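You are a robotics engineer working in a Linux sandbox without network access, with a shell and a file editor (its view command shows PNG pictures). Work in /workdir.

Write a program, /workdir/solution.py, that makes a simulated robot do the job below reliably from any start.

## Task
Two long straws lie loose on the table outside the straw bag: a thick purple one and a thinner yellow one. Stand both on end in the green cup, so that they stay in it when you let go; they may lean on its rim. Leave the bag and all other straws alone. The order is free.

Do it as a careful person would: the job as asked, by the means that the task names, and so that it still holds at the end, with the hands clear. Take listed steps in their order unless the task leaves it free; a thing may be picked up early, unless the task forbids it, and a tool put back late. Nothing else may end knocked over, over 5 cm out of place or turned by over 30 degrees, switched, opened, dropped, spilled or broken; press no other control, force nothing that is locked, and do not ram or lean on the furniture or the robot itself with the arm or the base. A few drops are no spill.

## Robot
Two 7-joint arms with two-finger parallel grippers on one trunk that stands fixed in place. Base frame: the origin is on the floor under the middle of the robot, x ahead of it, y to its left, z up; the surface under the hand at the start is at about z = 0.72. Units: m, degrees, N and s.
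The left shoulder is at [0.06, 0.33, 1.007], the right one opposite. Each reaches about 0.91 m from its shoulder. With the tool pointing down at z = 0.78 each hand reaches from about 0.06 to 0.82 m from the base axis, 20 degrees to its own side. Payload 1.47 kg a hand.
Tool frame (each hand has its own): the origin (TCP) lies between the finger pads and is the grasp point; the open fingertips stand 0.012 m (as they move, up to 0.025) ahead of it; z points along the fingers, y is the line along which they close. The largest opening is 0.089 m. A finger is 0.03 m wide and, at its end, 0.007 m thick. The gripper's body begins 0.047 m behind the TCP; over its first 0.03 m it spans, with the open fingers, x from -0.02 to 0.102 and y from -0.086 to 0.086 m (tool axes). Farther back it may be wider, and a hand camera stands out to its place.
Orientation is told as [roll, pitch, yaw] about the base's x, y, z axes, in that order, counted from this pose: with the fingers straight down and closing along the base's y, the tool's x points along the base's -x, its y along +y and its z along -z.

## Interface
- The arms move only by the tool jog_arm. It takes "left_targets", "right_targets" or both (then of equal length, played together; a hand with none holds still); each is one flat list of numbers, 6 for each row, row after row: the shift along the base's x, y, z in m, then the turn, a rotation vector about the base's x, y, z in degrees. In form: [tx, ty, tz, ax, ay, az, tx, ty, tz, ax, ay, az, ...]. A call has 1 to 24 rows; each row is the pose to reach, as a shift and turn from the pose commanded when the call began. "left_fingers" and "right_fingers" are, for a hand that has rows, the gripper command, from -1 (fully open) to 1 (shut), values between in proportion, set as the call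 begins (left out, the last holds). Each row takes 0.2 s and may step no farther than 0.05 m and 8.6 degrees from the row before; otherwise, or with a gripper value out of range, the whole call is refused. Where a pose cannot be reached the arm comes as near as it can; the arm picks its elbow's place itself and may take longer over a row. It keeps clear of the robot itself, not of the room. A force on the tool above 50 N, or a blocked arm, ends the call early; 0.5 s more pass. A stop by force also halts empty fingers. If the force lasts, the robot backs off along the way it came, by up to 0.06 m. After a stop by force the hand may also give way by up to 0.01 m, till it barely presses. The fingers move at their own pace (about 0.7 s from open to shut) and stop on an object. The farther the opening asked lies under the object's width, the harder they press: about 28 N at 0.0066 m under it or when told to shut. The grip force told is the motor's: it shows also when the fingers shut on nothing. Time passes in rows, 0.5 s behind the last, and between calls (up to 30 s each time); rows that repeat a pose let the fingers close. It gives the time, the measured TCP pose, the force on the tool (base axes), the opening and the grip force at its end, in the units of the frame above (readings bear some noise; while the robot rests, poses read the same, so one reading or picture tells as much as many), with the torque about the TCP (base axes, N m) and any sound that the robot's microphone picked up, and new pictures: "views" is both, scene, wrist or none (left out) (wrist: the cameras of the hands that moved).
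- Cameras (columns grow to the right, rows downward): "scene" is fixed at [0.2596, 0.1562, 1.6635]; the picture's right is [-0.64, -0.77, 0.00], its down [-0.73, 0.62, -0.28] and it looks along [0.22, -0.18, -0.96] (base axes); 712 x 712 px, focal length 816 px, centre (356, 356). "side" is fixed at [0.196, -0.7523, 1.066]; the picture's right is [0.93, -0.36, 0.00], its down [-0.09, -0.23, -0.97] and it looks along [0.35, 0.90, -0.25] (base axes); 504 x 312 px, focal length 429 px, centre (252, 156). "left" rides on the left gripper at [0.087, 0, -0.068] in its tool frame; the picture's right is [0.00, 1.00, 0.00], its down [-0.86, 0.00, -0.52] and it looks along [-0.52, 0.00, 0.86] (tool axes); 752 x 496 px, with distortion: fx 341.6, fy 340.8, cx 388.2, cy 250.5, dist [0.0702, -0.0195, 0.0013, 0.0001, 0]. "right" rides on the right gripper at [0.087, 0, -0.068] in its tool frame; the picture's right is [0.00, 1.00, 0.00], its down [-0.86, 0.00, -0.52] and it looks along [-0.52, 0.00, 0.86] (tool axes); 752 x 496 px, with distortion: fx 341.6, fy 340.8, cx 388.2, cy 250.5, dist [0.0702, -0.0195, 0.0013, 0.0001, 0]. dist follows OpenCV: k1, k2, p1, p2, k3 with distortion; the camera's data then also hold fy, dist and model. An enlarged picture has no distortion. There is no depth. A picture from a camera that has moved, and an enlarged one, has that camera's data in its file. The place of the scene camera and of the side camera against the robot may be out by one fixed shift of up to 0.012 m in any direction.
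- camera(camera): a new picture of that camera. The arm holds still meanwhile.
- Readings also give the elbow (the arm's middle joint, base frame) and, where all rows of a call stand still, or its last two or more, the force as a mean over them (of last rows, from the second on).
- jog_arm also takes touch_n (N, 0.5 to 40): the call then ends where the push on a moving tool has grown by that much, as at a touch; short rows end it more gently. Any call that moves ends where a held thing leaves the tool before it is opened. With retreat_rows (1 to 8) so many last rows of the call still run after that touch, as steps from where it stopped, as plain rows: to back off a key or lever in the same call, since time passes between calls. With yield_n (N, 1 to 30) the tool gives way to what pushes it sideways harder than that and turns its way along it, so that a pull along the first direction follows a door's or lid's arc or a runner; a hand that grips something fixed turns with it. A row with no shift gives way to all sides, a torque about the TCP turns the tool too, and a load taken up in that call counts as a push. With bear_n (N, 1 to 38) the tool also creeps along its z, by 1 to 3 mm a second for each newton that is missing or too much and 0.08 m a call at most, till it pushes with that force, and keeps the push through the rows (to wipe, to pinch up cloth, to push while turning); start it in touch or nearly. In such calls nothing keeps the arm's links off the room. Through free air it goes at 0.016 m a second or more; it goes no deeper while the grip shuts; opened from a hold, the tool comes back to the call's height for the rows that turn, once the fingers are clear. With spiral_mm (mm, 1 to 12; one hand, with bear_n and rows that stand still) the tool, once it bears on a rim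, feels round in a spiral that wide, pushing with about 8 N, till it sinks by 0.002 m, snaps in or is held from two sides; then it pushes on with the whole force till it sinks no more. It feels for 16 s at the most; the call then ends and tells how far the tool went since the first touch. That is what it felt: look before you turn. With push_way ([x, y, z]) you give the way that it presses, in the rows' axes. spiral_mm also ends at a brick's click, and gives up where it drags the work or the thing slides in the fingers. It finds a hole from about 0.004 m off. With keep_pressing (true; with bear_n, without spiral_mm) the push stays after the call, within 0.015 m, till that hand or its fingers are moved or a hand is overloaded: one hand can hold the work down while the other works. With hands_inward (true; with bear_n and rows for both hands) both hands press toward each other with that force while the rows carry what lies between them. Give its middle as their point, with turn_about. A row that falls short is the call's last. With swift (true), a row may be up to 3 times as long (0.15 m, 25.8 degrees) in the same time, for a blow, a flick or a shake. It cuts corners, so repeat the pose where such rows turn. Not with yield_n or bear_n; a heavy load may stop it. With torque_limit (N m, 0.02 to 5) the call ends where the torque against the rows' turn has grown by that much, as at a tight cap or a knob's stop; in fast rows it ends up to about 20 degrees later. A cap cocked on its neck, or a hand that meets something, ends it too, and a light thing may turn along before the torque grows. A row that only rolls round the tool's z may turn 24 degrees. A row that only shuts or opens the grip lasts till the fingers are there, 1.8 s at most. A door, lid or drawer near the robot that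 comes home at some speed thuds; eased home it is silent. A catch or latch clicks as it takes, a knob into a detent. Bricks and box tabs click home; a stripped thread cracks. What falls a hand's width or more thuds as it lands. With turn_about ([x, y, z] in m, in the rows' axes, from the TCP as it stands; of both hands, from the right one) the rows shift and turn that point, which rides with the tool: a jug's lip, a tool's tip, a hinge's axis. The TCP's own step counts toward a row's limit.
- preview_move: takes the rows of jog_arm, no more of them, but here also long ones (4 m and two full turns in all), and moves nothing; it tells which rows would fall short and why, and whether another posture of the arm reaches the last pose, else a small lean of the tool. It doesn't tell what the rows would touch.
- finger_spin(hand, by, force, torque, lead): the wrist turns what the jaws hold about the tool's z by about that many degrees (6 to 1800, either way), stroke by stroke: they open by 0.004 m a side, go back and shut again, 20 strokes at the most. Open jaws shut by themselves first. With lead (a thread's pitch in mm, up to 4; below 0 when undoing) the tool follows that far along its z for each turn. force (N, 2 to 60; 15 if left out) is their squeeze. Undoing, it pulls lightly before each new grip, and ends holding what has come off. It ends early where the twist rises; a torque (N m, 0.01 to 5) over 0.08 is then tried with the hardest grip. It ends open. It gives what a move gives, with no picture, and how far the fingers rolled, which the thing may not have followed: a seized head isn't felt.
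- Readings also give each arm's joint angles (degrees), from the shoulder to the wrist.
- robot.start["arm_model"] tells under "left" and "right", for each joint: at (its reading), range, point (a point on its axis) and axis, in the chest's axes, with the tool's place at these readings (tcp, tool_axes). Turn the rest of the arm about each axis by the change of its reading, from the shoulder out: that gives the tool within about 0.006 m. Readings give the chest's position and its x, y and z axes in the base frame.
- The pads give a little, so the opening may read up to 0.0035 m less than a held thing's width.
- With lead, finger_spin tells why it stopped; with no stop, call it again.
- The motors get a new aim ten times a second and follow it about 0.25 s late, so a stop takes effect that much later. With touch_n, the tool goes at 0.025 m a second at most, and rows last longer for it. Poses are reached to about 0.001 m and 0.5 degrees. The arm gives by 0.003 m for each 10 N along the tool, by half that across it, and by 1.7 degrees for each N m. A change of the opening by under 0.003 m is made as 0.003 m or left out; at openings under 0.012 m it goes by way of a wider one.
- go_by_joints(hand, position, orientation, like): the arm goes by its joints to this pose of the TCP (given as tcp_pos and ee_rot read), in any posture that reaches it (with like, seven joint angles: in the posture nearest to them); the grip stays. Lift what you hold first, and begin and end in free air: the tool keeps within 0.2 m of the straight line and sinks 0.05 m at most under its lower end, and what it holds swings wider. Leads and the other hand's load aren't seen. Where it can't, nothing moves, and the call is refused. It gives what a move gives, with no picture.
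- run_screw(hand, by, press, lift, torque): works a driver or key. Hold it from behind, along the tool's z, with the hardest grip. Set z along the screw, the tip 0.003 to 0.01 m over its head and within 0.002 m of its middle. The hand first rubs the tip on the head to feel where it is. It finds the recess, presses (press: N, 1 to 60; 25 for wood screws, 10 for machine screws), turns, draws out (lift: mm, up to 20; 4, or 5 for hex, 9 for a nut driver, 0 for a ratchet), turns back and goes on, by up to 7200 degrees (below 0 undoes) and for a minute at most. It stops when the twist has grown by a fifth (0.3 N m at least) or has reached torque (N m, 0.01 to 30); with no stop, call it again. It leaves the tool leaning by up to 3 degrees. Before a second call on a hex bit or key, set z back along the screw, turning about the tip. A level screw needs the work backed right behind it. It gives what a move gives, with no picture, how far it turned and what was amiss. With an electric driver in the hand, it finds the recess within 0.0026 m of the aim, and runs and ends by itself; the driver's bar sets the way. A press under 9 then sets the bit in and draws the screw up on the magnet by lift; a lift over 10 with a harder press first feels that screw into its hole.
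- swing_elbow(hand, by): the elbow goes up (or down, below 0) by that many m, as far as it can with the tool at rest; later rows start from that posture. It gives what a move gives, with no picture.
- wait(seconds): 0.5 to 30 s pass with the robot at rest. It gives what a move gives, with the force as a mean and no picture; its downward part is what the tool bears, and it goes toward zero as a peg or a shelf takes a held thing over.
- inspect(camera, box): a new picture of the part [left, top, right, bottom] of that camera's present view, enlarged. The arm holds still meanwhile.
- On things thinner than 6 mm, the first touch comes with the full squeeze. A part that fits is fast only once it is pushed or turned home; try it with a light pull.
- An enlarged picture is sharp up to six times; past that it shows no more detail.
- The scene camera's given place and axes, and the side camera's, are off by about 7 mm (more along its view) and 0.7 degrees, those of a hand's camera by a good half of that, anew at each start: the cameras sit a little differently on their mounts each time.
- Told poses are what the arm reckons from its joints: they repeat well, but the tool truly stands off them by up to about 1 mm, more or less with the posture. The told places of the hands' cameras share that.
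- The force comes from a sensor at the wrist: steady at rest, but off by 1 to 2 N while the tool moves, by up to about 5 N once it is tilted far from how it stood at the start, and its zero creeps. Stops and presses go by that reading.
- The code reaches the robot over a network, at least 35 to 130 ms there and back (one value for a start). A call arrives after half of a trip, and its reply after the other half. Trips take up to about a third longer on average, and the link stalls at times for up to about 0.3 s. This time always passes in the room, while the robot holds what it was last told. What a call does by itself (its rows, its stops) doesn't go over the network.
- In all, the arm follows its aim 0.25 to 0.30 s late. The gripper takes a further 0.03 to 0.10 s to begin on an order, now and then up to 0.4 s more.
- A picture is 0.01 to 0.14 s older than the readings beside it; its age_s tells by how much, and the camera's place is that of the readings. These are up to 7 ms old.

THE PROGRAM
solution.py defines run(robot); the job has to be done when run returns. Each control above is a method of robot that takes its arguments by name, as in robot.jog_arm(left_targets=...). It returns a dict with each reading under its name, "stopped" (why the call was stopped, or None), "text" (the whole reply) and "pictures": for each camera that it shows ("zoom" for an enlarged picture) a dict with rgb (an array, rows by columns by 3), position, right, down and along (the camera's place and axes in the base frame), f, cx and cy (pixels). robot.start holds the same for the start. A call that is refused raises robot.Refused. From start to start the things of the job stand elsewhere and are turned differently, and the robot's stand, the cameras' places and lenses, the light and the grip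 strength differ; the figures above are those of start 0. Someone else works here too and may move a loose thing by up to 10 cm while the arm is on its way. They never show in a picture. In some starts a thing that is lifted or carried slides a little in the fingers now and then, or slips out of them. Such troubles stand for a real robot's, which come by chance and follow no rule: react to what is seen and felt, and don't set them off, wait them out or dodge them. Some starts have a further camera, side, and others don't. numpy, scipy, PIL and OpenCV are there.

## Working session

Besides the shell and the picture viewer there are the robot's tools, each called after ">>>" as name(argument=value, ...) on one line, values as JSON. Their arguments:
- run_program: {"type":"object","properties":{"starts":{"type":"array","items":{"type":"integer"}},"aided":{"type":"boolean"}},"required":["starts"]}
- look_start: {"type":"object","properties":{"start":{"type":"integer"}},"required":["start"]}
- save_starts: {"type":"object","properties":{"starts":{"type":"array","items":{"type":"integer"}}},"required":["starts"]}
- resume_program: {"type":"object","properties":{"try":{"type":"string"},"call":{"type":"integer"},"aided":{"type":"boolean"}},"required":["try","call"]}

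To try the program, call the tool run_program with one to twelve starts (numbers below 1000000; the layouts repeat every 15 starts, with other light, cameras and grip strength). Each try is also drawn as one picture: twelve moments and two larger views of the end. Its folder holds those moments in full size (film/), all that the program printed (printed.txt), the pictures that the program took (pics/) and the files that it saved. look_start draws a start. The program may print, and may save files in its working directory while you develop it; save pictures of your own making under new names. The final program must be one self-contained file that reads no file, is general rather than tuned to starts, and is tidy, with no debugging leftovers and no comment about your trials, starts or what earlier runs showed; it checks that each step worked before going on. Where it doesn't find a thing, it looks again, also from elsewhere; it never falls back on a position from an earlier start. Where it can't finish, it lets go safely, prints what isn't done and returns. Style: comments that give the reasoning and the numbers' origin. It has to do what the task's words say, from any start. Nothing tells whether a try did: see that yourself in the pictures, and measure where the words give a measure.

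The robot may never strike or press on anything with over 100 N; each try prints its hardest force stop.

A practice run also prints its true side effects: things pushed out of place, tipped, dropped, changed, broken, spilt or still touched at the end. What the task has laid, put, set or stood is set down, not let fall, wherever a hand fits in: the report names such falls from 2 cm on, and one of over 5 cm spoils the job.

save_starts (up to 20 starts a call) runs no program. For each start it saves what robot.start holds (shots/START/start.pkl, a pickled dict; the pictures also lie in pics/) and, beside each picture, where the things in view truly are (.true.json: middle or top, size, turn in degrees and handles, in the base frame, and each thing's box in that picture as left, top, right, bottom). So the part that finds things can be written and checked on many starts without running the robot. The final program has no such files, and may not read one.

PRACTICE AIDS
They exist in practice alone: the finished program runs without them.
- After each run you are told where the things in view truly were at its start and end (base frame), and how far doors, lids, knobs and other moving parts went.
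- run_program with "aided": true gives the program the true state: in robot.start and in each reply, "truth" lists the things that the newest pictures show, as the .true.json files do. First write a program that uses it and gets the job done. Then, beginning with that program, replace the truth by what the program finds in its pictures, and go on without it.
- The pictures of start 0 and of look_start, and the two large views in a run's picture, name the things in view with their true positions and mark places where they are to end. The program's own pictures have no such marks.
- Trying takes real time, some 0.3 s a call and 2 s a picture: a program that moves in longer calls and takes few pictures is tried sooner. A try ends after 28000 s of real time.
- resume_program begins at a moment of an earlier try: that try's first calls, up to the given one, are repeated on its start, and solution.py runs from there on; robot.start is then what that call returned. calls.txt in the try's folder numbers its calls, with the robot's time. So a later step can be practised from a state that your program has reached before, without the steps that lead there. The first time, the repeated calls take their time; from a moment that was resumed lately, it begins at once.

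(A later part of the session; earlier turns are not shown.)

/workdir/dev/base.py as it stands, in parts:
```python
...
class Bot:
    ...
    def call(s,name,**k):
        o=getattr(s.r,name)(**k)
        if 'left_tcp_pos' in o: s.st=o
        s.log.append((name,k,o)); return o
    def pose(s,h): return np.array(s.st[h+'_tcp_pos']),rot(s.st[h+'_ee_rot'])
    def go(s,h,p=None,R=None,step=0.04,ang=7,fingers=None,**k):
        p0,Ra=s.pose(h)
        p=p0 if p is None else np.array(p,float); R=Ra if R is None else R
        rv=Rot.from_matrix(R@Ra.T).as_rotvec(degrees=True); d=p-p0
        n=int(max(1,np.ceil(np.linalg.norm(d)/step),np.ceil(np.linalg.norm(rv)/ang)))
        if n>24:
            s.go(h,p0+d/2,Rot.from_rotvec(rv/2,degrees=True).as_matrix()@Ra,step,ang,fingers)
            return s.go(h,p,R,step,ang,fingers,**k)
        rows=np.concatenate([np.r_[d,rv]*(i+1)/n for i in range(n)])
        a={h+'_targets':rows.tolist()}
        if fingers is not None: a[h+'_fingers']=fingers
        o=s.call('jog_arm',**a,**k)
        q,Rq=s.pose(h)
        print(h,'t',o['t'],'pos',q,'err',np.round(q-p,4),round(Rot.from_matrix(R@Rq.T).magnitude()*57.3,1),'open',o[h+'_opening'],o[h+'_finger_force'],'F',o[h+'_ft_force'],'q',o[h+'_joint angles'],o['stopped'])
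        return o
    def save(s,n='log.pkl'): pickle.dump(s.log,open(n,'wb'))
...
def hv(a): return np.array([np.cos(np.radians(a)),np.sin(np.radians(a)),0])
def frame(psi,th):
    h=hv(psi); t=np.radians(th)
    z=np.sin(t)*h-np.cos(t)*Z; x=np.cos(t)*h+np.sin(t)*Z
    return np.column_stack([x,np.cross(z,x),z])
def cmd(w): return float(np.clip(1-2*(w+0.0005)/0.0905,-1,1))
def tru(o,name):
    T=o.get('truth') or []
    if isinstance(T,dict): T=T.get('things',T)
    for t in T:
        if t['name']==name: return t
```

>>> run_program(starts=[0], aided=true)

```text
start 0: the program ran to its end; ended at 66 s after 53 calls; force stops 0; side effects: none; picture: runs/003_start0/film.png
truly, at the start (base frame, m): smoothie straw middle [0.446, 0.154, 0.724], turned -140.0 degrees; green cup top [0.618, 0.101, 0.724], turned -89.0 degrees; wide straw middle [0.594, -0.171, 0.726], turned 34.0 degrees; near loop of the green cup middle [0.583, 0.133, 0.793], turned to 0.0 degrees (shut 0.0, open 160.0); short bendy straw middle [0.508, -0.34, 0.723], turned 0.0 degrees; short bendy straw middle [0.508, -0.362, 0.723], turned 3.0 degrees; green straw cup middle [0.626, 0.102, 0.772], turned -89.0 degrees; far loop of the green cup middle [0.653, 0.069, 0.793], turned to 0.0 degrees (shut 0.0, open 160.0); short bendy straw middle [0.508, -0.384, 0.723], turned 6.0 degrees; tumbler middle [0.658, -0.4, 0.766], turned -90.0 degrees; straw bag middle [0.754, 0.232, 0.731]; tumbler middle [0.768, -0.39, 0.766], turned -90.0 degrees; teaspoon middle [0.638, -0.52, 0.727], turned -10.0 degrees; tumbler middle [0.773, -0.49, 0.766], turned -90.0 degrees
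truly, at the end (base frame, m): smoothie straw middle [0.66, 0.083, 0.839], turned 155.0 degrees; green cup top [0.619, 0.102, 0.724], turned -90.0 degrees; wide straw middle [0.646, 0.123, 0.824], turned 32.0 degrees; short bendy straw middle [0.508, -0.384, 0.723], turned 6.0 degrees; short bendy straw middle [0.508, -0.362, 0.723], turned 3.0 degrees; short bendy straw middle [0.508, -0.34, 0.723], turned 0.0 degrees; tumbler middle [0.658, -0.4, 0.766], turned -90.0 degrees; near loop of the green cup middle [0.585, 0.135, 0.793], turned to 0.0 degrees (shut 0.0, open 160.0); teaspoon middle [0.638, -0.52, 0.727], turned -10.0 degrees; tumbler middle [0.768, -0.39, 0.766], turned -90.0 degrees
truly, parts that move: near loop of the green cup turns from 0 (shut) to 160 (open) degrees: 0 at the start, 0 to 0 on the way, 0 at the end; far loop of the green cup turns from 0 (shut) to 160 (open) degrees: 0 at the start, 0 to 0 on the way, 0 at the end
[0.4955 0.1952 1.0511] err [0.0004 0.0005 0.0011] 0.2 open 0.0071 3.8 F [0.2, 0.2, -0.1] q [133.6, 9.7, -121.1, 108.2, 8.6, 76.8, -12.0] None
left t 53.5 pos [0.558  0.1243 1.059 ] err [ 0.0003 -0.0003 -0.0008] 0.5 open 0.0071 3.4 F [0.0, -0.2, 0.3] q [143.0, 24.7, -119.3, 132.9, 144.4, 14.0, -125.2] None
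left t 55.4 pos [0.6505 0.0875 1.0592] err [ 0.0002  0.0009 -0.0006] 0.4 open 0.0071 3.0 F [0.2, 0.1, -0.2] q [94.4, 20.4, -73.6, 112.7, 144.5, 12.4, -127.0] None
{'name': 'smoothie straw', 'centre': [0.663, 0.083, 0.992], 'size': [0.26, 0.008, 0.008], 'yaw': 156.0, 'tilt': 81, 'foot_top_z': [0.863, 1.121]}
{'name': 'smoothie straw', 'centre': [0.663, 0.083, 0.992], 'size': [0.26, 0.008, 0.008], 'yaw': 156.0, 'tilt': 81, 'foot_top_z': [0.863, 1.121]}
left t 58.4 pos [0.6278 0.0949 0.9223] err [ 0.     -0.0009  0.0004] 0.3 open 0.0071 3.0 F [-0.3, -0.1, 0.0] q [91.4, 36.8, -69.9, 125.6, 164.9, 32.2, -133.7] None
left t 59.6 pos [0.6533 0.0855 0.9187] err [ 0.0005 -0.0001  0.0002] 0.3 open 0.0071 3.6 F [0.0, 0.1, 0.7] q [80.7, 35.4, -59.9, 114.9, 148.6, 20.9, -121.8] None
{'name': 'smoothie straw', 'centre': [0.656, 0.084, 0.85], 'size': [0.26, 0.008, 0.008], 'yaw': 157.0, 'tilt': 73, 'foot_top_z': [0.725, 0.975]}
{'name': 'smoothie straw', 'centre': [0.656, 0.084, 0.85], 'size': [0.26, 0.008, 0.008], 'yaw': 157.0, 'tilt': 73, 'foot_top_z': [0.725, 0.975]}
left t 60.8 pos [0.653  0.0853 0.9188] err [-0.0003 -0.0002  0.0001] 0.0 open 0.03 0.1 F [0.0, 0.0, 0.1] q [80.7, 35.4, -60.0, 114.9, 148.6, 20.9, -121.9] None
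left t 61.6 pos [0.653  0.0853 0.9188] err [0. 0. 0.] 0.0 open 0.03 0.1 F [0.1, 0.4, 0.3] q [80.7, 35.4, -60.0, 114.9, 148.6, 20.9, -121.9] None
_elbow: [0.0381, -0.5489, 1.2072]
left joints allow a turn about the tool's z of: [130.0, -340.0]
chest position: [0.0, -0.0001, 1.0069]
chest axes: [[1.0, 0.0, 0.0], [0.0, 1.0, 0.0], [0.0, 0.0, 1.0]]
left t 62.8 pos [0.5546 0.1255 0.9744] err [-0.0004 -0.     -0.0007] 0.3 open 0.03 0.0 F [-0.1, 0.0, -0.4] q [127.9, 17.9, -102.8, 133.6, 151.2, 13.6, -135.3] None
{'name': 'smoothie straw', 'centre': [0.66, 0.083, 0.839], 'size': [0.26, 0.008, 0.008], 'yaw': 155.0, 'tilt': 62, 'foot_top_z': [0.723, 0.956]}
left t 65.8 pos [0.4998 0.4003 1.1005] err [-0.0002  0.0003  0.0005] 0.1 open 0.03 0.0 F [-0.3, 0.3, -0.1] q [126.8, 27.4, -146.3, 122.3, 24.2, 63.2, -27.6] None
{'name': 'smoothie straw', 'centre': [0.66, 0.083, 0.839], 'size': [0.26, 0.008, 0.008], 'yaw': 155.0, 'tilt': 62, 'foot_top_z': [0.723, 0.956]}
```

```bash
cd /workdir; ls runs runs/003_start0/pics | grep -v json | tr '\n' ' '; head -34 runs/003_start0/printed.txt | cut -c1-190 | sed 's/err \[[^]]*\]//'
```

```text
runs: 002_start0 003_start0  runs/003_start0/pics: 000_left.png 000_right.png 000_scene.png 000_side.png 005_right.png 007_right.png 014_right.png 019_right.png 020_scene.png 023_right.png 024_side.png 029_right.png 031_scene.png 035_left.png 037_left.png 044_left.png 049_left.png 050_scene.png 053_left.png 054_side.png 059_left.png 061_scene.png <class 'list'>
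left t 2.2 pos [0.3993 0.4497 1.0502]  0.4 open 0.0888 0.1 F [0.0, -0.1, -0.1] q [64.5, -56.7, -52.8, 122.4, -42.1, 97.3, -158.2] None
right t 5.0 pos [ 0.655  -0.1298  0.8968]  0.4 open 0.0888 0.0 F [0.8, -0.2, -0.1] q [164.0, -46.2, -127.8, 78.7, -36.6, 72.8, -72.0] None
right t 7.8 pos [ 0.655  -0.1294  0.8969]  0.5 open 0.0349 0.1 F [0.2, -0.4, 0.2] q [174.6, -54.8, -130.2, 59.1, -38.9, 91.2, 2.5] None
right t 9.3 pos [ 0.6558 -0.1306  0.7556]  0.3 open 0.0349 0.0 F [0.6, -0.2, 0.3] q [172.7, -63.8, -133.7, 68.2, -44.5, 75.4, 5.7] None
right t 11.5 pos [ 0.6549 -0.1294  0.7466]  0.3 open 0.0349 0.2 F [0.0, -0.2, 0.3] q [172.8, -64.7, -133.9, 68.3, -45.0, 74.7, 5.9] stopped in row 7 (right hand)
right t 12.3 pos [ 0.6552 -0.1296  0.7475]  0.5 open 0.0349 0.0 F [0.4, 0.0, 0.1] q [172.7, -64.9, -133.7, 67.9, -44.6, 75.1, 5.9] None
right t 13.3 pos [ 0.6552 -0.1295  0.7474]  0.5 open 0.0107 2.6 F [0.3, 0.0, 0.1] q [173.2, -65.2, -133.9, 67.0, -44.5, 75.8, 5.8] None
right t 14.1 pos [ 0.6552 -0.1295  0.7475]  0.0 open 0.0107 2.9 F [0.3, -0.2, 0.0] q [173.2, -65.1, -133.9, 67.0, -44.5, 75.8, 5.8] None
right t 15.4 pos [ 0.6549 -0.1299  0.8479]  0.4 open 0.0107 2.6 F [0.7, 0.4, 0.0] q [171.6, -57.5, -128.8, 65.4, -42.1, 84.7, 4.6] None
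{'name': 'wide straw', 'centre': [0.594, -0.171, 0.825], 'size': [0.24, 0.012, 0.012], 'yaw': 34.0, 'tilt': 1, 'foot_top_z': [0.818, 0.833]}
right t 17.3 pos [ 0.6548 -0.1288  1.0493]  0.3 open 0.0107 2.5 F [0.3, -0.6, -0.8] q [171.2, -45.7, -121.2, 52.7, -38.1, 97.7, -3.0] None
right t 20.8 pos [0.5669 0.0625 1.0601]  0.4 open 0.0107 2.6 F [-0.3, -0.1, -0.1] q [137.4, -48.1, -88.9, 118.2, -131.7, 30.3, 90.6] None
right t 22.1 pos [0.6453 0.123  1.0594]  0.3 open 0.0107 2.2 F [0.0, 0.4, 0.1] q [158.9, -55.3, -101.9, 95.4, -127.7, 28.4, 80.6] None
{'name': 'wide straw', 'centre': [0.657, 0.132, 0.983], 'size': [0.24, 0.012, 0.012], 'yaw': 34.0, 'tilt': 86, 'foot_top_z': [0.863, 1.103]}
{'name': 'wide straw', 'centre': [0.657, 0.132, 0.983], 'size': [0.24, 0.012, 0.012], 'yaw': 34.0, 'tilt': 86, 'foot_top_z': [0.863, 1.103]}
right t 24.3 pos [0.6259 0.1083 0.9226]  0.2 open 0.0107 2.5 F [0.1, 0.7, 0.4] q [156.8, -67.7, -105.5, 104.5, -153.8, 35.1, 95.6] None
right t 25.6 pos [0.6474 0.1252 0.9176]  0.4 open 0.0107 2.5 F [-0.5, 0.5, 0.6] q [164.4, -64.3, -111.0, 94.7, -133.8, 30.0, 83.3] None
{'name': 'wide straw', 'centre': [0.65, 0.127, 0.84], 'size': [0.24, 0.012, 0.012], 'yaw': 37.0, 'tilt': 77, 'foot_top_z': [0.723, 0.958]}
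{'name': 'wide straw', 'centre': [0.65, 0.127, 0.841], 'size': [0.24, 0.012, 0.012], 'yaw': 37.0, 'tilt': 77, 'foot_top_z': [0.723, 0.959]}
right t 26.8 pos [0.6475 0.125  0.9179]  0.1 open 0.0296 0.0 F [0.0, 0.5, 0.5] q [164.4, -64.3, -110.9, 94.7, -134.0, 30.0, 83.4] None
right t 27.6 pos [0.6475 0.125  0.918 ]  0.0 open 0.0296 0.1 F [-0.3, 0.5, 0.5] q [164.4, -64.3, -110.9, 94.7, -134.0, 30.0, 83.4] None
elbow: [0.3348, -0.3559, 1.1171]
right joints allow a turn about the tool's z of: [130.0, -270.0]
chest position: [0.0, -0.0001, 1.0069]
chest axes: [[1.0, 0.0, 0.0], [0.0, 1.0, 0.0], [0.0, 0.0, 1.0]]
right t 29.0 pos [0.5635 0.0602 0.9739]  0.2 open 0.0296 0.0 F [0.0, -0.1, 0.1] q [143.1, -48.7, -98.6, 119.1, -131.7, 29.8, 91.8] None
{'name': 'wide straw', 'centre': [0.649, 0.119, 0.824], 'size': [0.24, 0.012, 0.012], 'yaw': 30.0, 'tilt': 57, 'foot_top_z': [0.721, 0.926]}
right t 32.3 pos [ 0.4996 -0.3993  1.1006]  0.3 open 0.0296 0.1 F [-0.2, -0.4, -0.2] q [73.1, -53.8, -53.0, 119.5, -50.0, 79.9, 29.0] None
{'name': 'wide straw', 'centre': [0.649, 0.119, 0.824], 'size': [0.24, 0.012, 0.012], 'yaw': 30.0, 'tilt': 57, 'foot_top_z': [0.721, 0.926]}
left t 35.4 pos [0.4953 0.1948 0.8979]  0.2 open 0.0888 0.0 F [0.0, 0.1, 0.1] q [120.2, -10.5, -101.0, 126.2, -12.9, 52.3, -82.9] None
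left t 40.4 pos [0.494  0.1958 0.8966]  0.1 open 0.0349 0.1 F [0.0, -0.1, 0.1] q [144.1, -9.6, -128.7, 121.0, 1.1, 58.7, 54.7] None
left t 41.9 pos [0.4949 0.1937 0.7553]  0.4 open 0.0349 0.0 F [0.0, -0.1, 0.4] q [152.9, -29.6, -138.6, 125.7, -17.7, 39.2, 65.7] None
left t 44.0 pos [0.4952 0.1946 0.747 ]  0.3 open 0.0349 0.1 F [-0.4, 0.2, 0.3] q [152.1, -31.4, -138.1, 125.6, -20.9, 38.3, 68.3] stopped in row 7 (left hand): t
```

View /workdir/runs/003_start0/film.png

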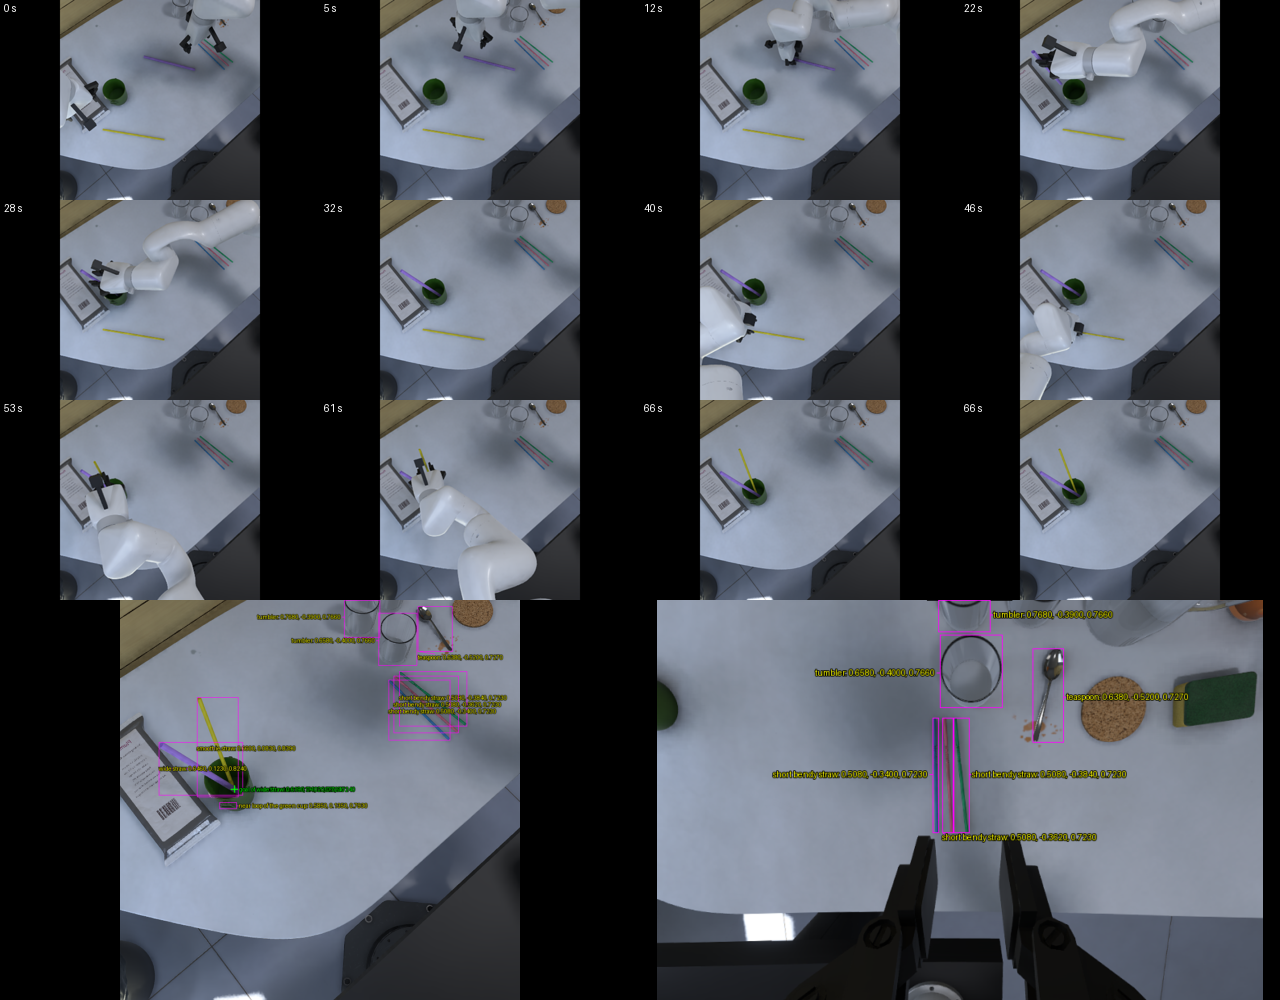

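```bash
cd /workdir; cat > dev/mont.py <<'E'
import sys
from PIL import Image, ImageDraw
cols=int(sys.argv[1]); w=int(sys.argv[2]); fs=sys.argv[3:]
ims=[Image.open(f).convert('RGB') for f in fs]
ims=[i.resize((w,int(i.height*w/i.width))) for i in ims]
h=max(i.height for i in ims)
W=Image.new('RGB',(cols*w,h*((len(ims)+cols-1)//cols)))
for j,(i,f) in enumerate(zip(ims,fs)):
    ImageDraw.Draw(i).text((3,3),'/'.join(f.split('/')[-3:]).replace('pics/',''),fill=(255,255,0))
    W.paste(i,((j%cols)*w,(j//cols)*h))
W.save('/workdir/dev/o.png')
E
cd runs/003_start0/pics; python3 /workdir/dev/mont.py 3 560 005_right.png 007_right.png 014_right.png 019_right.png 023_right.png 029_right.png 049_left.png 053_left.png 054_side.png
```

```text
(no output)
```

View /workdir/dev/o.png

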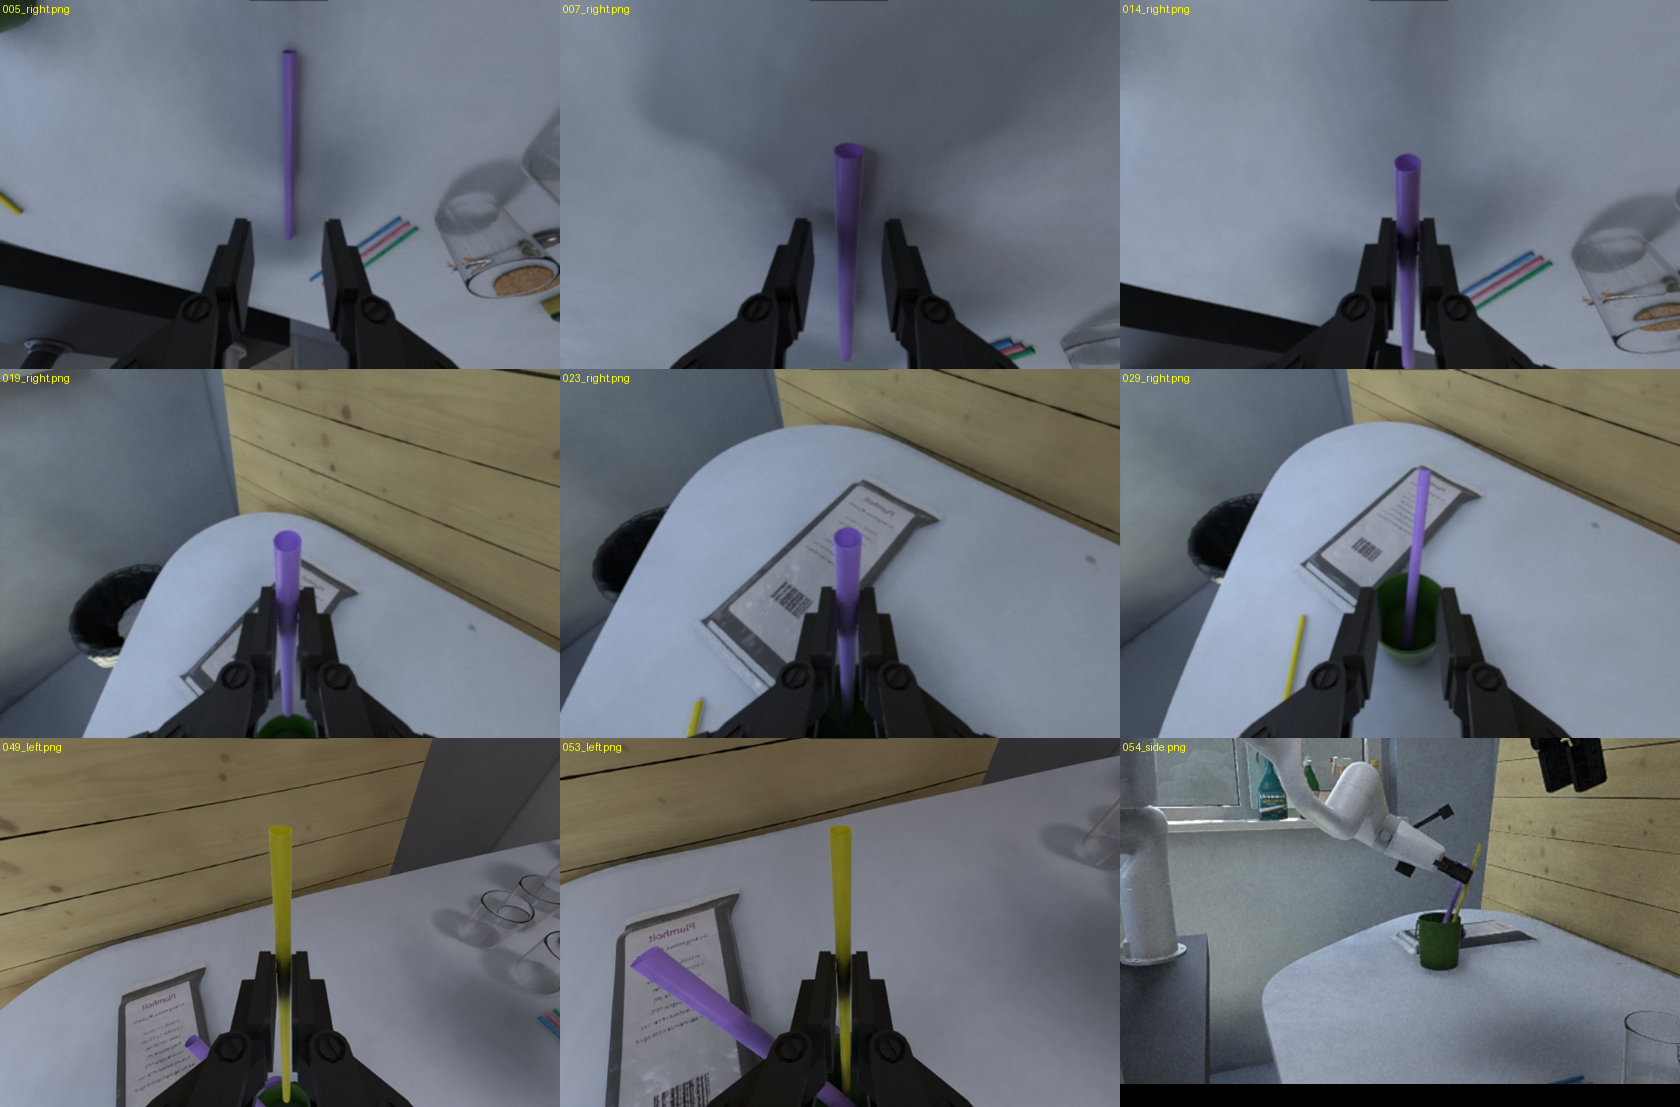

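```bash
cd /workdir; cat > dev/probe3.py <<'E'
def run(robot):
    b=Bot(robot)
    import builtins
    key=round(tru(robot.start,'green cup')['top'][0],2)
    U={0.62:(1,2,3,4),0.73:(2,3,4,5,6),0.8:(3,5,7,20)}[key]
    b.go('left',[0.4,0.45,1.05])
    for name,h,L,D,al,side in (('wide straw','right',0.24,0.012,0,-1),('smoothie straw','left',0.26,0.008,0,1)):
        t=tru(robot.start,name); c=np.array(t['centre'])
        sh=np.array([0.06,0.33 if h=='left' else -0.33,1.007])
        psi=t['yaw']
        if hv(psi)@(c-sh)<0: psi+=180
        g=0.17
        G=c+hv(psi)*(g-L/2)
        R=frame(psi,-al)
        dep=0.025*np.cos(np.radians(al))+0.015*np.sin(np.radians(al))
        p=G-0.021*R[:,2]; p[2]=0.72+dep
        b.go(h,p+[0,0,0.15],frame(180+(-70 if h=='right' else 70),0))
        b.go(h,p+[0,0,0.15],R,fingers=cmd(0.035))
        b.go(h,p+[0,0,0.008],R)
        b.go(h,p+[0,0,-0.004],R,step=0.002,touch_n=2)
        q,_=b.pose(h)
        b.go(h,q+[0,0,0.001],R)
        for u in U:
            b.go(h,fingers=cmd(D-u/1000)); o=b.go(h)
            print('SQ',name,u,o[h+'_opening'],o[h+'_finger_force'],o['text'].split('chest axes')[1][50:],[k for k in o if k not in robot.start])
            b.go(h,fingers=cmd(0.03))
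        o=b.call('camera',camera=h); print('SQ',tru(o,name))
        b.go(h,q+[0,0,0.2],R)
        b.go(h,[0.5,0.4*side,1.1],R)
E
cat dev/base.py dev/probe3.py | sed "s/^        print(h,'t'/        if 0: print(h,'t'/" > solution.py
```

```text
(no output)
```

>>> run_program(starts=[0,1,2], aided=true)

```text
start 0: the program ran to its end; ended at 56 s after 41 calls; force stops 0; side effects: straw broken; picture: runs/004_start0/film.png
truly, at the start (base frame, m): smoothie straw middle [0.446, 0.154, 0.724], turned -140.0 degrees; green cup top [0.618, 0.101, 0.724], turned -89.0 degrees; wide straw middle [0.594, -0.171, 0.726], turned 34.0 degrees; near loop of the green cup middle [0.583, 0.133, 0.793], turned to 0.0 degrees (shut 0.0, open 160.0); short bendy straw middle [0.508, -0.34, 0.723], turned 0.0 degrees; short bendy straw middle [0.508, -0.362, 0.723], turned 3.0 degrees; green straw cup middle [0.626, 0.102, 0.772], turned -89.0 degrees; far loop of the green cup middle [0.653, 0.069, 0.793], turned to 0.0 degrees (shut 0.0, open 160.0); short bendy straw middle [0.508, -0.384, 0.723], turned 6.0 degrees; tumbler middle [0.658, -0.4, 0.766], turned -90.0 degrees; straw bag middle [0.754, 0.232, 0.731]; tumbler middle [0.768, -0.39, 0.766], turned -90.0 degrees; teaspoon middle [0.638, -0.52, 0.727], turned -10.0 degrees; tumbler middle [0.773, -0.49, 0.766], turned -90.0 degrees
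truly, at the end (base frame, m): smoothie straw middle [0.446, 0.154, 0.723], turned -140.0 degrees; green cup top [0.618, 0.101, 0.724], turned -89.0 degrees; wide straw middle [0.594, -0.172, 0.725], turned 34.0 degrees; short bendy straw middle [0.508, -0.384, 0.723], turned 6.0 degrees; short bendy straw middle [0.508, -0.362, 0.723], turned 3.0 degrees; short bendy straw middle [0.508, -0.34, 0.723], turned 0.0 degrees; tumbler middle [0.658, -0.4, 0.766], turned -90.0 degrees; near loop of the green cup middle [0.583, 0.133, 0.793], turned to 0.0 degrees (shut 0.0, open 160.0); teaspoon middle [0.638, -0.52, 0.727], turned -10.0 degrees; tumbler middle [0.768, -0.39, 0.766], turned -90.0 degrees
truly, parts that move: near loop of the green cup turns from 0 (shut) to 160 (open) degrees: 0 at the start, 0 to 0 on the way, 0 at the end; far loop of the green cup turns from 0 (shut) to 160 (open) degrees: 0 at the start, 0 to 0 on the way, 0 at the end
SQ wide straw 1 0.0111 0.9 0]] ['left_mean force', 'right_mean force', "right joints allow a turn about the tool's z of"]
SQ wide straw 2 0.0097 0.7 0]]
stopped in row 1 (right hand): the held thing left the tool; the commanded pose is now the measured one ['left_mean force', 'right_mean force', "right joints allow a turn about the tool's z of", 'stopped in row 1 (right hand)']
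SQ wide straw 3 0.0101 1.1 0]] ['left_mean force', 'right_mean force', "right joints allow a turn about the tool's z of"]
SQ wide straw 4 0.0088 2.3 0]] ['left_mean force', 'right_mean force', "right joints allow a turn about the tool's z of"]
SQ {'name': 'wide straw', 'centre': [0.594, -0.172, 0.725], 'size': [0.24, 0.012, 0.012], 'yaw': 34.0, 'tilt': 0, 'foot_top_z': [0.719, 0.731]}
SQ smoothie straw 1 0.004 12.8 0]] ['left_mean force', 'right_mean force', "left joints allow a turn about the tool's z of"]
SQ smoothie straw 2 0.0061 0.9 0]] ['left_mean force', 'right_mean force', "left joints allow a turn about the tool's z of"]
SQ smoothie straw 3 0.0053 3.5 0]] ['left_mean force', 'right_mean force', "left joints allow a turn about the tool's z of"]
SQ smoothie straw 4 0.0048 4.7 0]] ['left_mean force', 'right_mean force', "left joints allow a turn about the tool's z of"]
SQ {'name': 'smoothie straw', 'centre': [0.446, 0.154, 0.723], 'size': [0.26, 0.008, 0.008], 'yaw': -140.0, 'tilt': 0, 'foot_top_z': [0.719, 0.727]}

start 1: the program ran to its end; ended at 63 s after 47 calls; force stops 0; side effects: straw broken; straw broken; picture: runs/004_start1/film.png
truly, at the start (base frame, m): smoothie straw middle [0.319, 0.071, 0.724], turned 49.0 degrees; green cup top [0.726, -0.038, 0.724], turned 173.0 degrees; wide straw middle [0.569, -0.01, 0.726], turned 63.0 degrees; far loop of the green cup middle [0.689, -0.068, 0.793], turned to 0.0 degrees (shut 0.0, open 160.0); short bendy straw middle [0.571, -0.29, 0.723], turned 0.0 degrees; short bendy straw middle [0.571, -0.312, 0.723], turned 3.0 degrees; short bendy straw middle [0.571, -0.334, 0.723], turned 6.0 degrees; green straw cup middle [0.726, -0.046, 0.772], turned 173.0 degrees; near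 loop of the green cup middle [0.763, -0.008, 0.793], turned to 0.0 degrees (shut 0.0, open 160.0); tumbler middle [0.721, -0.35, 0.766], turned -90.0 degrees
truly, at the end (base frame, m): smoothie straw middle [0.319, 0.071, 0.722], turned 49.0 degrees; green cup top [0.726, -0.038, 0.724], turned 173.0 degrees; wide straw middle [0.569, -0.01, 0.723], turned 63.0 degrees; short bendy straw middle [0.571, -0.334, 0.723], turned 6.0 degrees; short bendy straw middle [0.571, -0.312, 0.723], turned 3.0 degrees; short bendy straw middle [0.571, -0.29, 0.723], turned 0.0 degrees; tumbler middle [0.721, -0.35, 0.766], turned -90.0 degrees; teaspoon middle [0.701, -0.47, 0.727], turned -10.0 degrees
truly, parts that move: far loop of the green cup turns from 0 (shut) to 160 (open) degrees: 0 at the start, 0 to 0 on the way, 0 at the end; near loop of the green cup turns from 0 (shut) to 160 (open) degrees: 0 at the start, 0 to 0 on the way, 0 at the end
SQ wide straw 2 0.0107 2.4 0]] ['left_mean force', 'right_mean force', "right joints allow a turn about the tool's z of"]
SQ wide straw 3 0.0119 0.0 0]]
stopped in row 1 (right hand): the held thing left the tool; the commanded pose is now the measured one ['left_mean force', 'right_mean force', "right joints allow a turn about the tool's z of", 'stopped in row 1 (right hand)']
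SQ wide straw 4 0.0084 0.1 0]] ['left_mean force', 'right_mean force', "right joints allow a turn about the tool's z of"]
SQ wide straw 5 0.0072 1.5 0]] ['left_mean force', 'right_mean force', "right joints allow a turn about the tool's z of"]
SQ wide straw 6 0.0041 15.6 0]] ['left_mean force', 'right_mean force', "right joints allow a turn about the tool's z of"]
SQ {'name': 'wide straw', 'centre': [0.569, -0.01, 0.723], 'size': [0.24, 0.012, 0.012], 'yaw': 63.0, 'tilt': 0, 'foot_top_z': [0.718, 0.729]}
SQ smoothie straw 2 0.0067 2.4 0]] ['left_mean force', 'right_mean force', "left joints allow a turn about the tool's z of"]
SQ smoothie straw 3 0.0029 14.0 0]] ['left_mean force', 'right_mean force', "left joints allow a turn about the tool's z of"]
SQ smoothie straw 4 0.0035 3.8 0]] ['left_mean force', 'right_mean force', "left joints allow a turn about the tool's z of"]
SQ smoothie straw 5 0.0023 25.2 0]] ['left_mean force', 'right_mean force', "left joints allow a turn about the tool's z of"]
SQ smoothie straw 6 0.0023 25.2 0]] ['left_mean force', 'right_mean force', "left joints allow a turn about the tool's z of"]
SQ {'name': 'smoothie straw', 'centre': [0.319, 0.071, 0.722], 'size': [0.26, 0.008, 0.008], 'yaw': 49.0, 'tilt': 0, 'foot_top_z': [0.719, 0.726]}

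start 2: the program ran to its end; ended at 60 s after 41 calls; force stops 0; side effects: straw broken; straw broken; picture: runs/004_start2/film.png
truly, at the start (base frame, m): smoothie straw middle [0.35, 0.093, 0.724], turned -165.0 degrees; green cup top [0.8, -0.084, 0.724], turned -132.0 degrees; wide straw middle [0.6, -0.103, 0.726], turned 52.0 degrees; short bendy straw middle [0.571, -0.29, 0.723], turned 0.0 degrees; short bendy straw middle [0.571, -0.312, 0.723], turned 3.0 degrees; short bendy straw middle [0.571, -0.334, 0.723], turned 6.0 degrees; tumbler middle [0.721, -0.35, 0.766], turned -90.0 degrees; straw bag middle [0.754, 0.282, 0.731]
truly, at the end (base frame, m): smoothie straw middle [0.35, 0.093, 0.722], turned -165.0 degrees; green cup top [0.8, -0.084, 0.724], turned -132.0 degrees; wide straw middle [0.6, -0.104, 0.723], turned 52.0 degrees; short bendy straw middle [0.571, -0.334, 0.723], turned 6.0 degrees; short bendy straw middle [0.571, -0.312, 0.723], turned 3.0 degrees; short bendy straw middle [0.571, -0.29, 0.723], turned 0.0 degrees; tumbler middle [0.721, -0.35, 0.766], turned -90.0 degrees; teaspoon middle [0.701, -0.47, 0.727], turned -10.0 degrees
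truly, parts that move: near loop of the green cup turns from 0 (shut) to 160 (open) degrees: 0 at the start, 0 to 0 on the way, 0 at the end; far loop of the green cup turns from 0 (shut) to 160 (open) degrees: 0 at the start, 0 to 0 on the way, 0 at the end
SQ wide straw 3 0.01 0.1 0]] ['left_mean force', 'right_mean force', "right joints allow a turn about the tool's z of"]
SQ wide straw 5 0.008 1.0 0]] ['left_mean force', 'right_mean force', "right joints allow a turn about the tool's z of"]
SQ wide straw 7 0.004 14.3 0]] ['left_mean force', 'right_mean force', "right joints allow a turn about the tool's z of"]
SQ wide straw 20 0.0035 26.5 0]] ['left_mean force', 'right_mean force', "right joints allow a turn about the tool's z of"]
SQ {'name': 'wide straw', 'centre': [0.6, -0.104, 0.723], 'size': [0.24, 0.012, 0.012], 'yaw': 52.0, 'tilt': 2, 'foot_top_z': [0.717, 0.729]}
SQ smoothie straw 3 0.0027 17.0 0]] ['left_mean force', 'right_mean force', "left joints allow a turn about the tool's z of"]
SQ smoothie straw 5 0.004 3.8 0]] ['left_mean force', 'right_mean force', "left joints allow a turn about the tool's z of"]
SQ smoothie straw 7 0.0025 24.9 0]] ['left_mean force', 'right_mean force', "left joints allow a turn about the tool's z of"]
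SQ smoothie straw 20 0.0025 25.5 0]] ['left_mean force', 'right_mean force', "left joints allow a turn about the tool's z of"]
SQ {'name': 'smoothie straw', 'centre': [0.35, 0.093, 0.722], 'size': [0.26, 0.008, 0.008], 'yaw': -165.0, 'tilt': 0, 'foot_top_z': [0.719, 0.726]}
```

```bash
cd /workdir; ls runs/004_start1/pics runs/004_start1/film | grep -v json | tr '\n' ' '; python3 dev/mont.py 3 500 $(ls runs/004_start0/pics/0[1-9]*png runs/004_start1/pics/0[1-9]*png runs/004_start2/pics/0[1-9]*png)
```

```text
runs/004_start1/film: 00_0s.png 01_7s.png 02_12s.png 03_18s.png 04_24s.png 05_32s.png 06_38s.png 07_43s.png 08_48s.png 09_55s.png 10_60s.png 11_63s.png  runs/004_start1/pics: 000_left.png 000_right.png 000_scene.png 000_side.png 026_right.png 054_left.png 
```

View /workdir/dev/o.png

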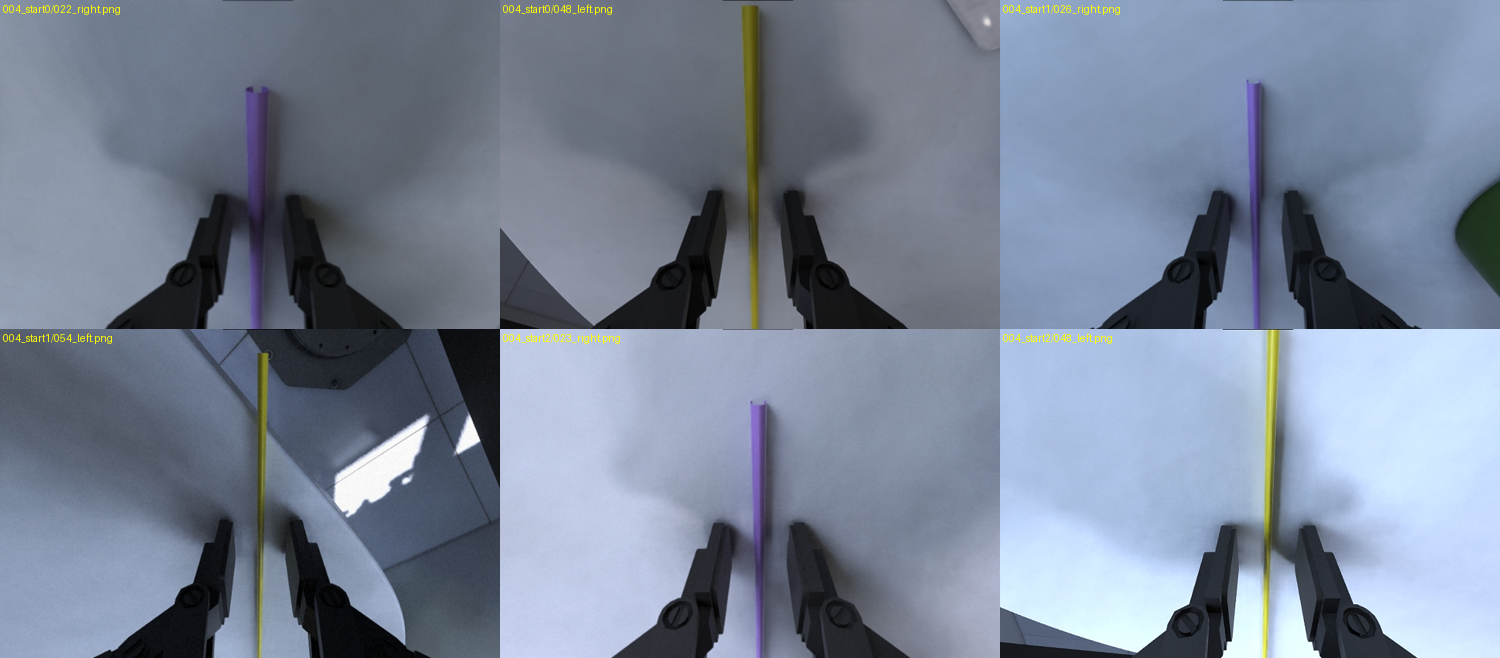

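```bash
cd /workdir; cat > dev/probe4.py <<'E'
def lin(w): return 1-2*w/89.
def run(robot):
    def setw(w):
        o=robot.jog_arm(left_targets=[0]*6,right_targets=[0]*6,left_fingers=lin(w),right_fingers=lin(w))
        o2=robot.wait(seconds=1.0)
        return f"{w}:({o['left_opening']*1e3:.1f}>{o2['left_opening']*1e3:.1f}/{o2['left_finger_force']} {o['right_opening']*1e3:.1f}>{o2['right_opening']*1e3:.1f}/{o2['right_finger_force']})"
    for pre in (30,15):
        out=[]
        for w in (12,11,10,8,7.5,7,6.5,6):
            setw(pre); out.append(setw(w))
        print('from',pre,*out)
    setw(30)
    print('steps',*[setw(w) for w in (14,13,12,11.5,11,10.5,10,9,8.5,8,7.5,7,6.5,6)])
E
cat dev/base.py dev/probe4.py > solution.py
```

```text
(no output)
```

>>> run_program(starts=[8])

```text
start 8: the program ran to its end; ended at 121 s after 94 calls; force stops 0; side effects: none; picture: runs/005_start8/film.png
truly, at the start (base frame, m): smoothie straw middle [0.389, 0.033, 0.724], turned -118.0 degrees; green cup top [0.84, -0.243, 0.724], turned 100.0 degrees; wide straw middle [0.652, -0.063, 0.726], turned -157.0 degrees; short bendy straw middle [0.67, -0.39, 0.723], turned 0.0 degrees
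truly, at the end (base frame, m): smoothie straw middle [0.389, 0.033, 0.724], turned -118.0 degrees; green cup top [0.84, -0.243, 0.724], turned 100.0 degrees; wide straw middle [0.652, -0.063, 0.726], turned -157.0 degrees; short bendy straw middle [0.67, -0.39, 0.723], turned 0.0 degrees
from 30 12:(11.9>11.9/0.0 11.6>11.6/0.0) 11:(10.9>10.9/0.2 11.6>11.6/0.1) 10:(9.5>9.5/0.0 8.8>8.8/0.1) 8:(7.5>7.5/0.1 8.2>8.2/0.1) 7.5:(7.1>7.1/0.0 8.2>8.2/0.1) 7:(6.5>6.5/0.1 6.5>6.5/0.0) 6.5:(7.1>7.1/0.0 6.8>6.8/0.1) 6:(6.5>6.5/0.0 6.1>6.1/0.1)
from 15 12:(12.2>12.2/0.1 11.9>11.9/0.0) 11:(11.2>11.2/0.0 10.9>10.9/0.1) 10:(10.5>10.5/0.1 9.9>9.9/0.2) 8:(8.5>8.5/0.0 8.2>8.2/0.0) 7.5:(7.1>7.1/0.2 7.5>7.5/0.1) 7:(6.5>6.5/0.1 7.5>7.5/0.2) 6.5:(6.8>6.8/0.1 7.1>7.1/0.1) 6:(5.1>5.1/0.1 6.5>6.5/0.0)
steps 14:(14.3>14.3/0.1 14.3>14.3/0.1) 13:(14.3>14.3/0.0 14.3>14.3/0.1) 12:(11.2>11.2/0.2 11.2>11.2/0.0) 11.5:(11.2>11.2/0.0 11.2>11.2/0.0) 11:(11.2>11.2/0.1 11.2>11.2/0.0) 10.5:(11.2>11.2/0.0 11.2>11.2/0.0) 10:(9.5>9.5/0.0 10.5>10.5/0.0) 9:(9.5>9.5/0.0 10.5>10.5/0.0) 8.5:(9.5>9.5/0.1 8.8>8.8/0.1) 8:(9.5>9.5/0.1 8.8>8.8/0.1) 7.5:(7.1>7.1/0.1 8.8>8.8/0.1) 7:(7.1>7.1/0.0 8.8>8.8/0.0) 6.5:(7.1>7.1/0.1 5.4>5.4/0.1) 6:(7.1>7.1/0.1 5.4>5.4/0.1)
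```

```bash
cd /workdir; cat > dev/probe5.py <<'E'
def lin(w): return 1-2*w/89.
def run(robot):
    b=Bot(robot)
    key=round(tru(robot.start,'green cup')['top'][0],2)
    al={0.62:0,0.73:10,0.8:20}[key]
    b.go('left',[0.4,0.45,1.05])
    for name,h,L,D,side in (('wide straw','right',0.24,12,-1),('smoothie straw','left',0.26,8,1)):
        t=tru(robot.start,name); c=np.array(t['centre'])
        sh=np.array([0.06,0.33 if h=='left' else -0.33,1.007])
        psi=t['yaw']
        if hv(psi)@(c-sh)<0: psi+=180
        g=0.17
        G=c+hv(psi)*(g-L/2)
        R=frame(psi,-al)
        dep=0.025*np.cos(np.radians(al))+0.015*np.sin(np.radians(al))
        p=G-0.021*R[:,2]; p[2]=0.72+dep
        b.go(h,p+[0,0,0.15],frame(180+(-70 if h=='right' else 70),0))
        b.go(h,p+[0,0,0.15],R,fingers=cmd(0.03))
        b.go(h,p+[0,0,0.008],R)
        b.go(h,p+[0,0,-0.004],R,step=0.002,touch_n=2)
        q,_=b.pose(h)
        b.go(h,q+[0,0,0.001],R)
        out=[]
        def setw(w):
            return b.call('jog_arm',**{h+'_targets':[0]*6,h+'_fingers':lin(w)})
        for w in np.arange(D+0.6,D-3,-0.1):
            setw(D+5); o=setw(w); o2=b.call('wait',seconds=1)
            out.append(f"{w:.1f}:{o[h+'_opening']*1e3:.1f}/{o[h+'_finger_force']}>{o2[h+'_opening']*1e3:.1f}/{o2[h+'_finger_force']}"+('!' if o['stopped'] else ''))
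            if o2[h+'_finger_force']>8: break
        print(name,al,*out)
        setw(30)
        b.go(h,q+[0,0,0.2],R)
        b.go(h,[0.5,0.4*side,1.1],R)
E
cat dev/base.py dev/probe5.py | sed "s/^        print(h,'t'/        if 0: print(h,'t'/" > solution.py
```

```text
(no output)
```

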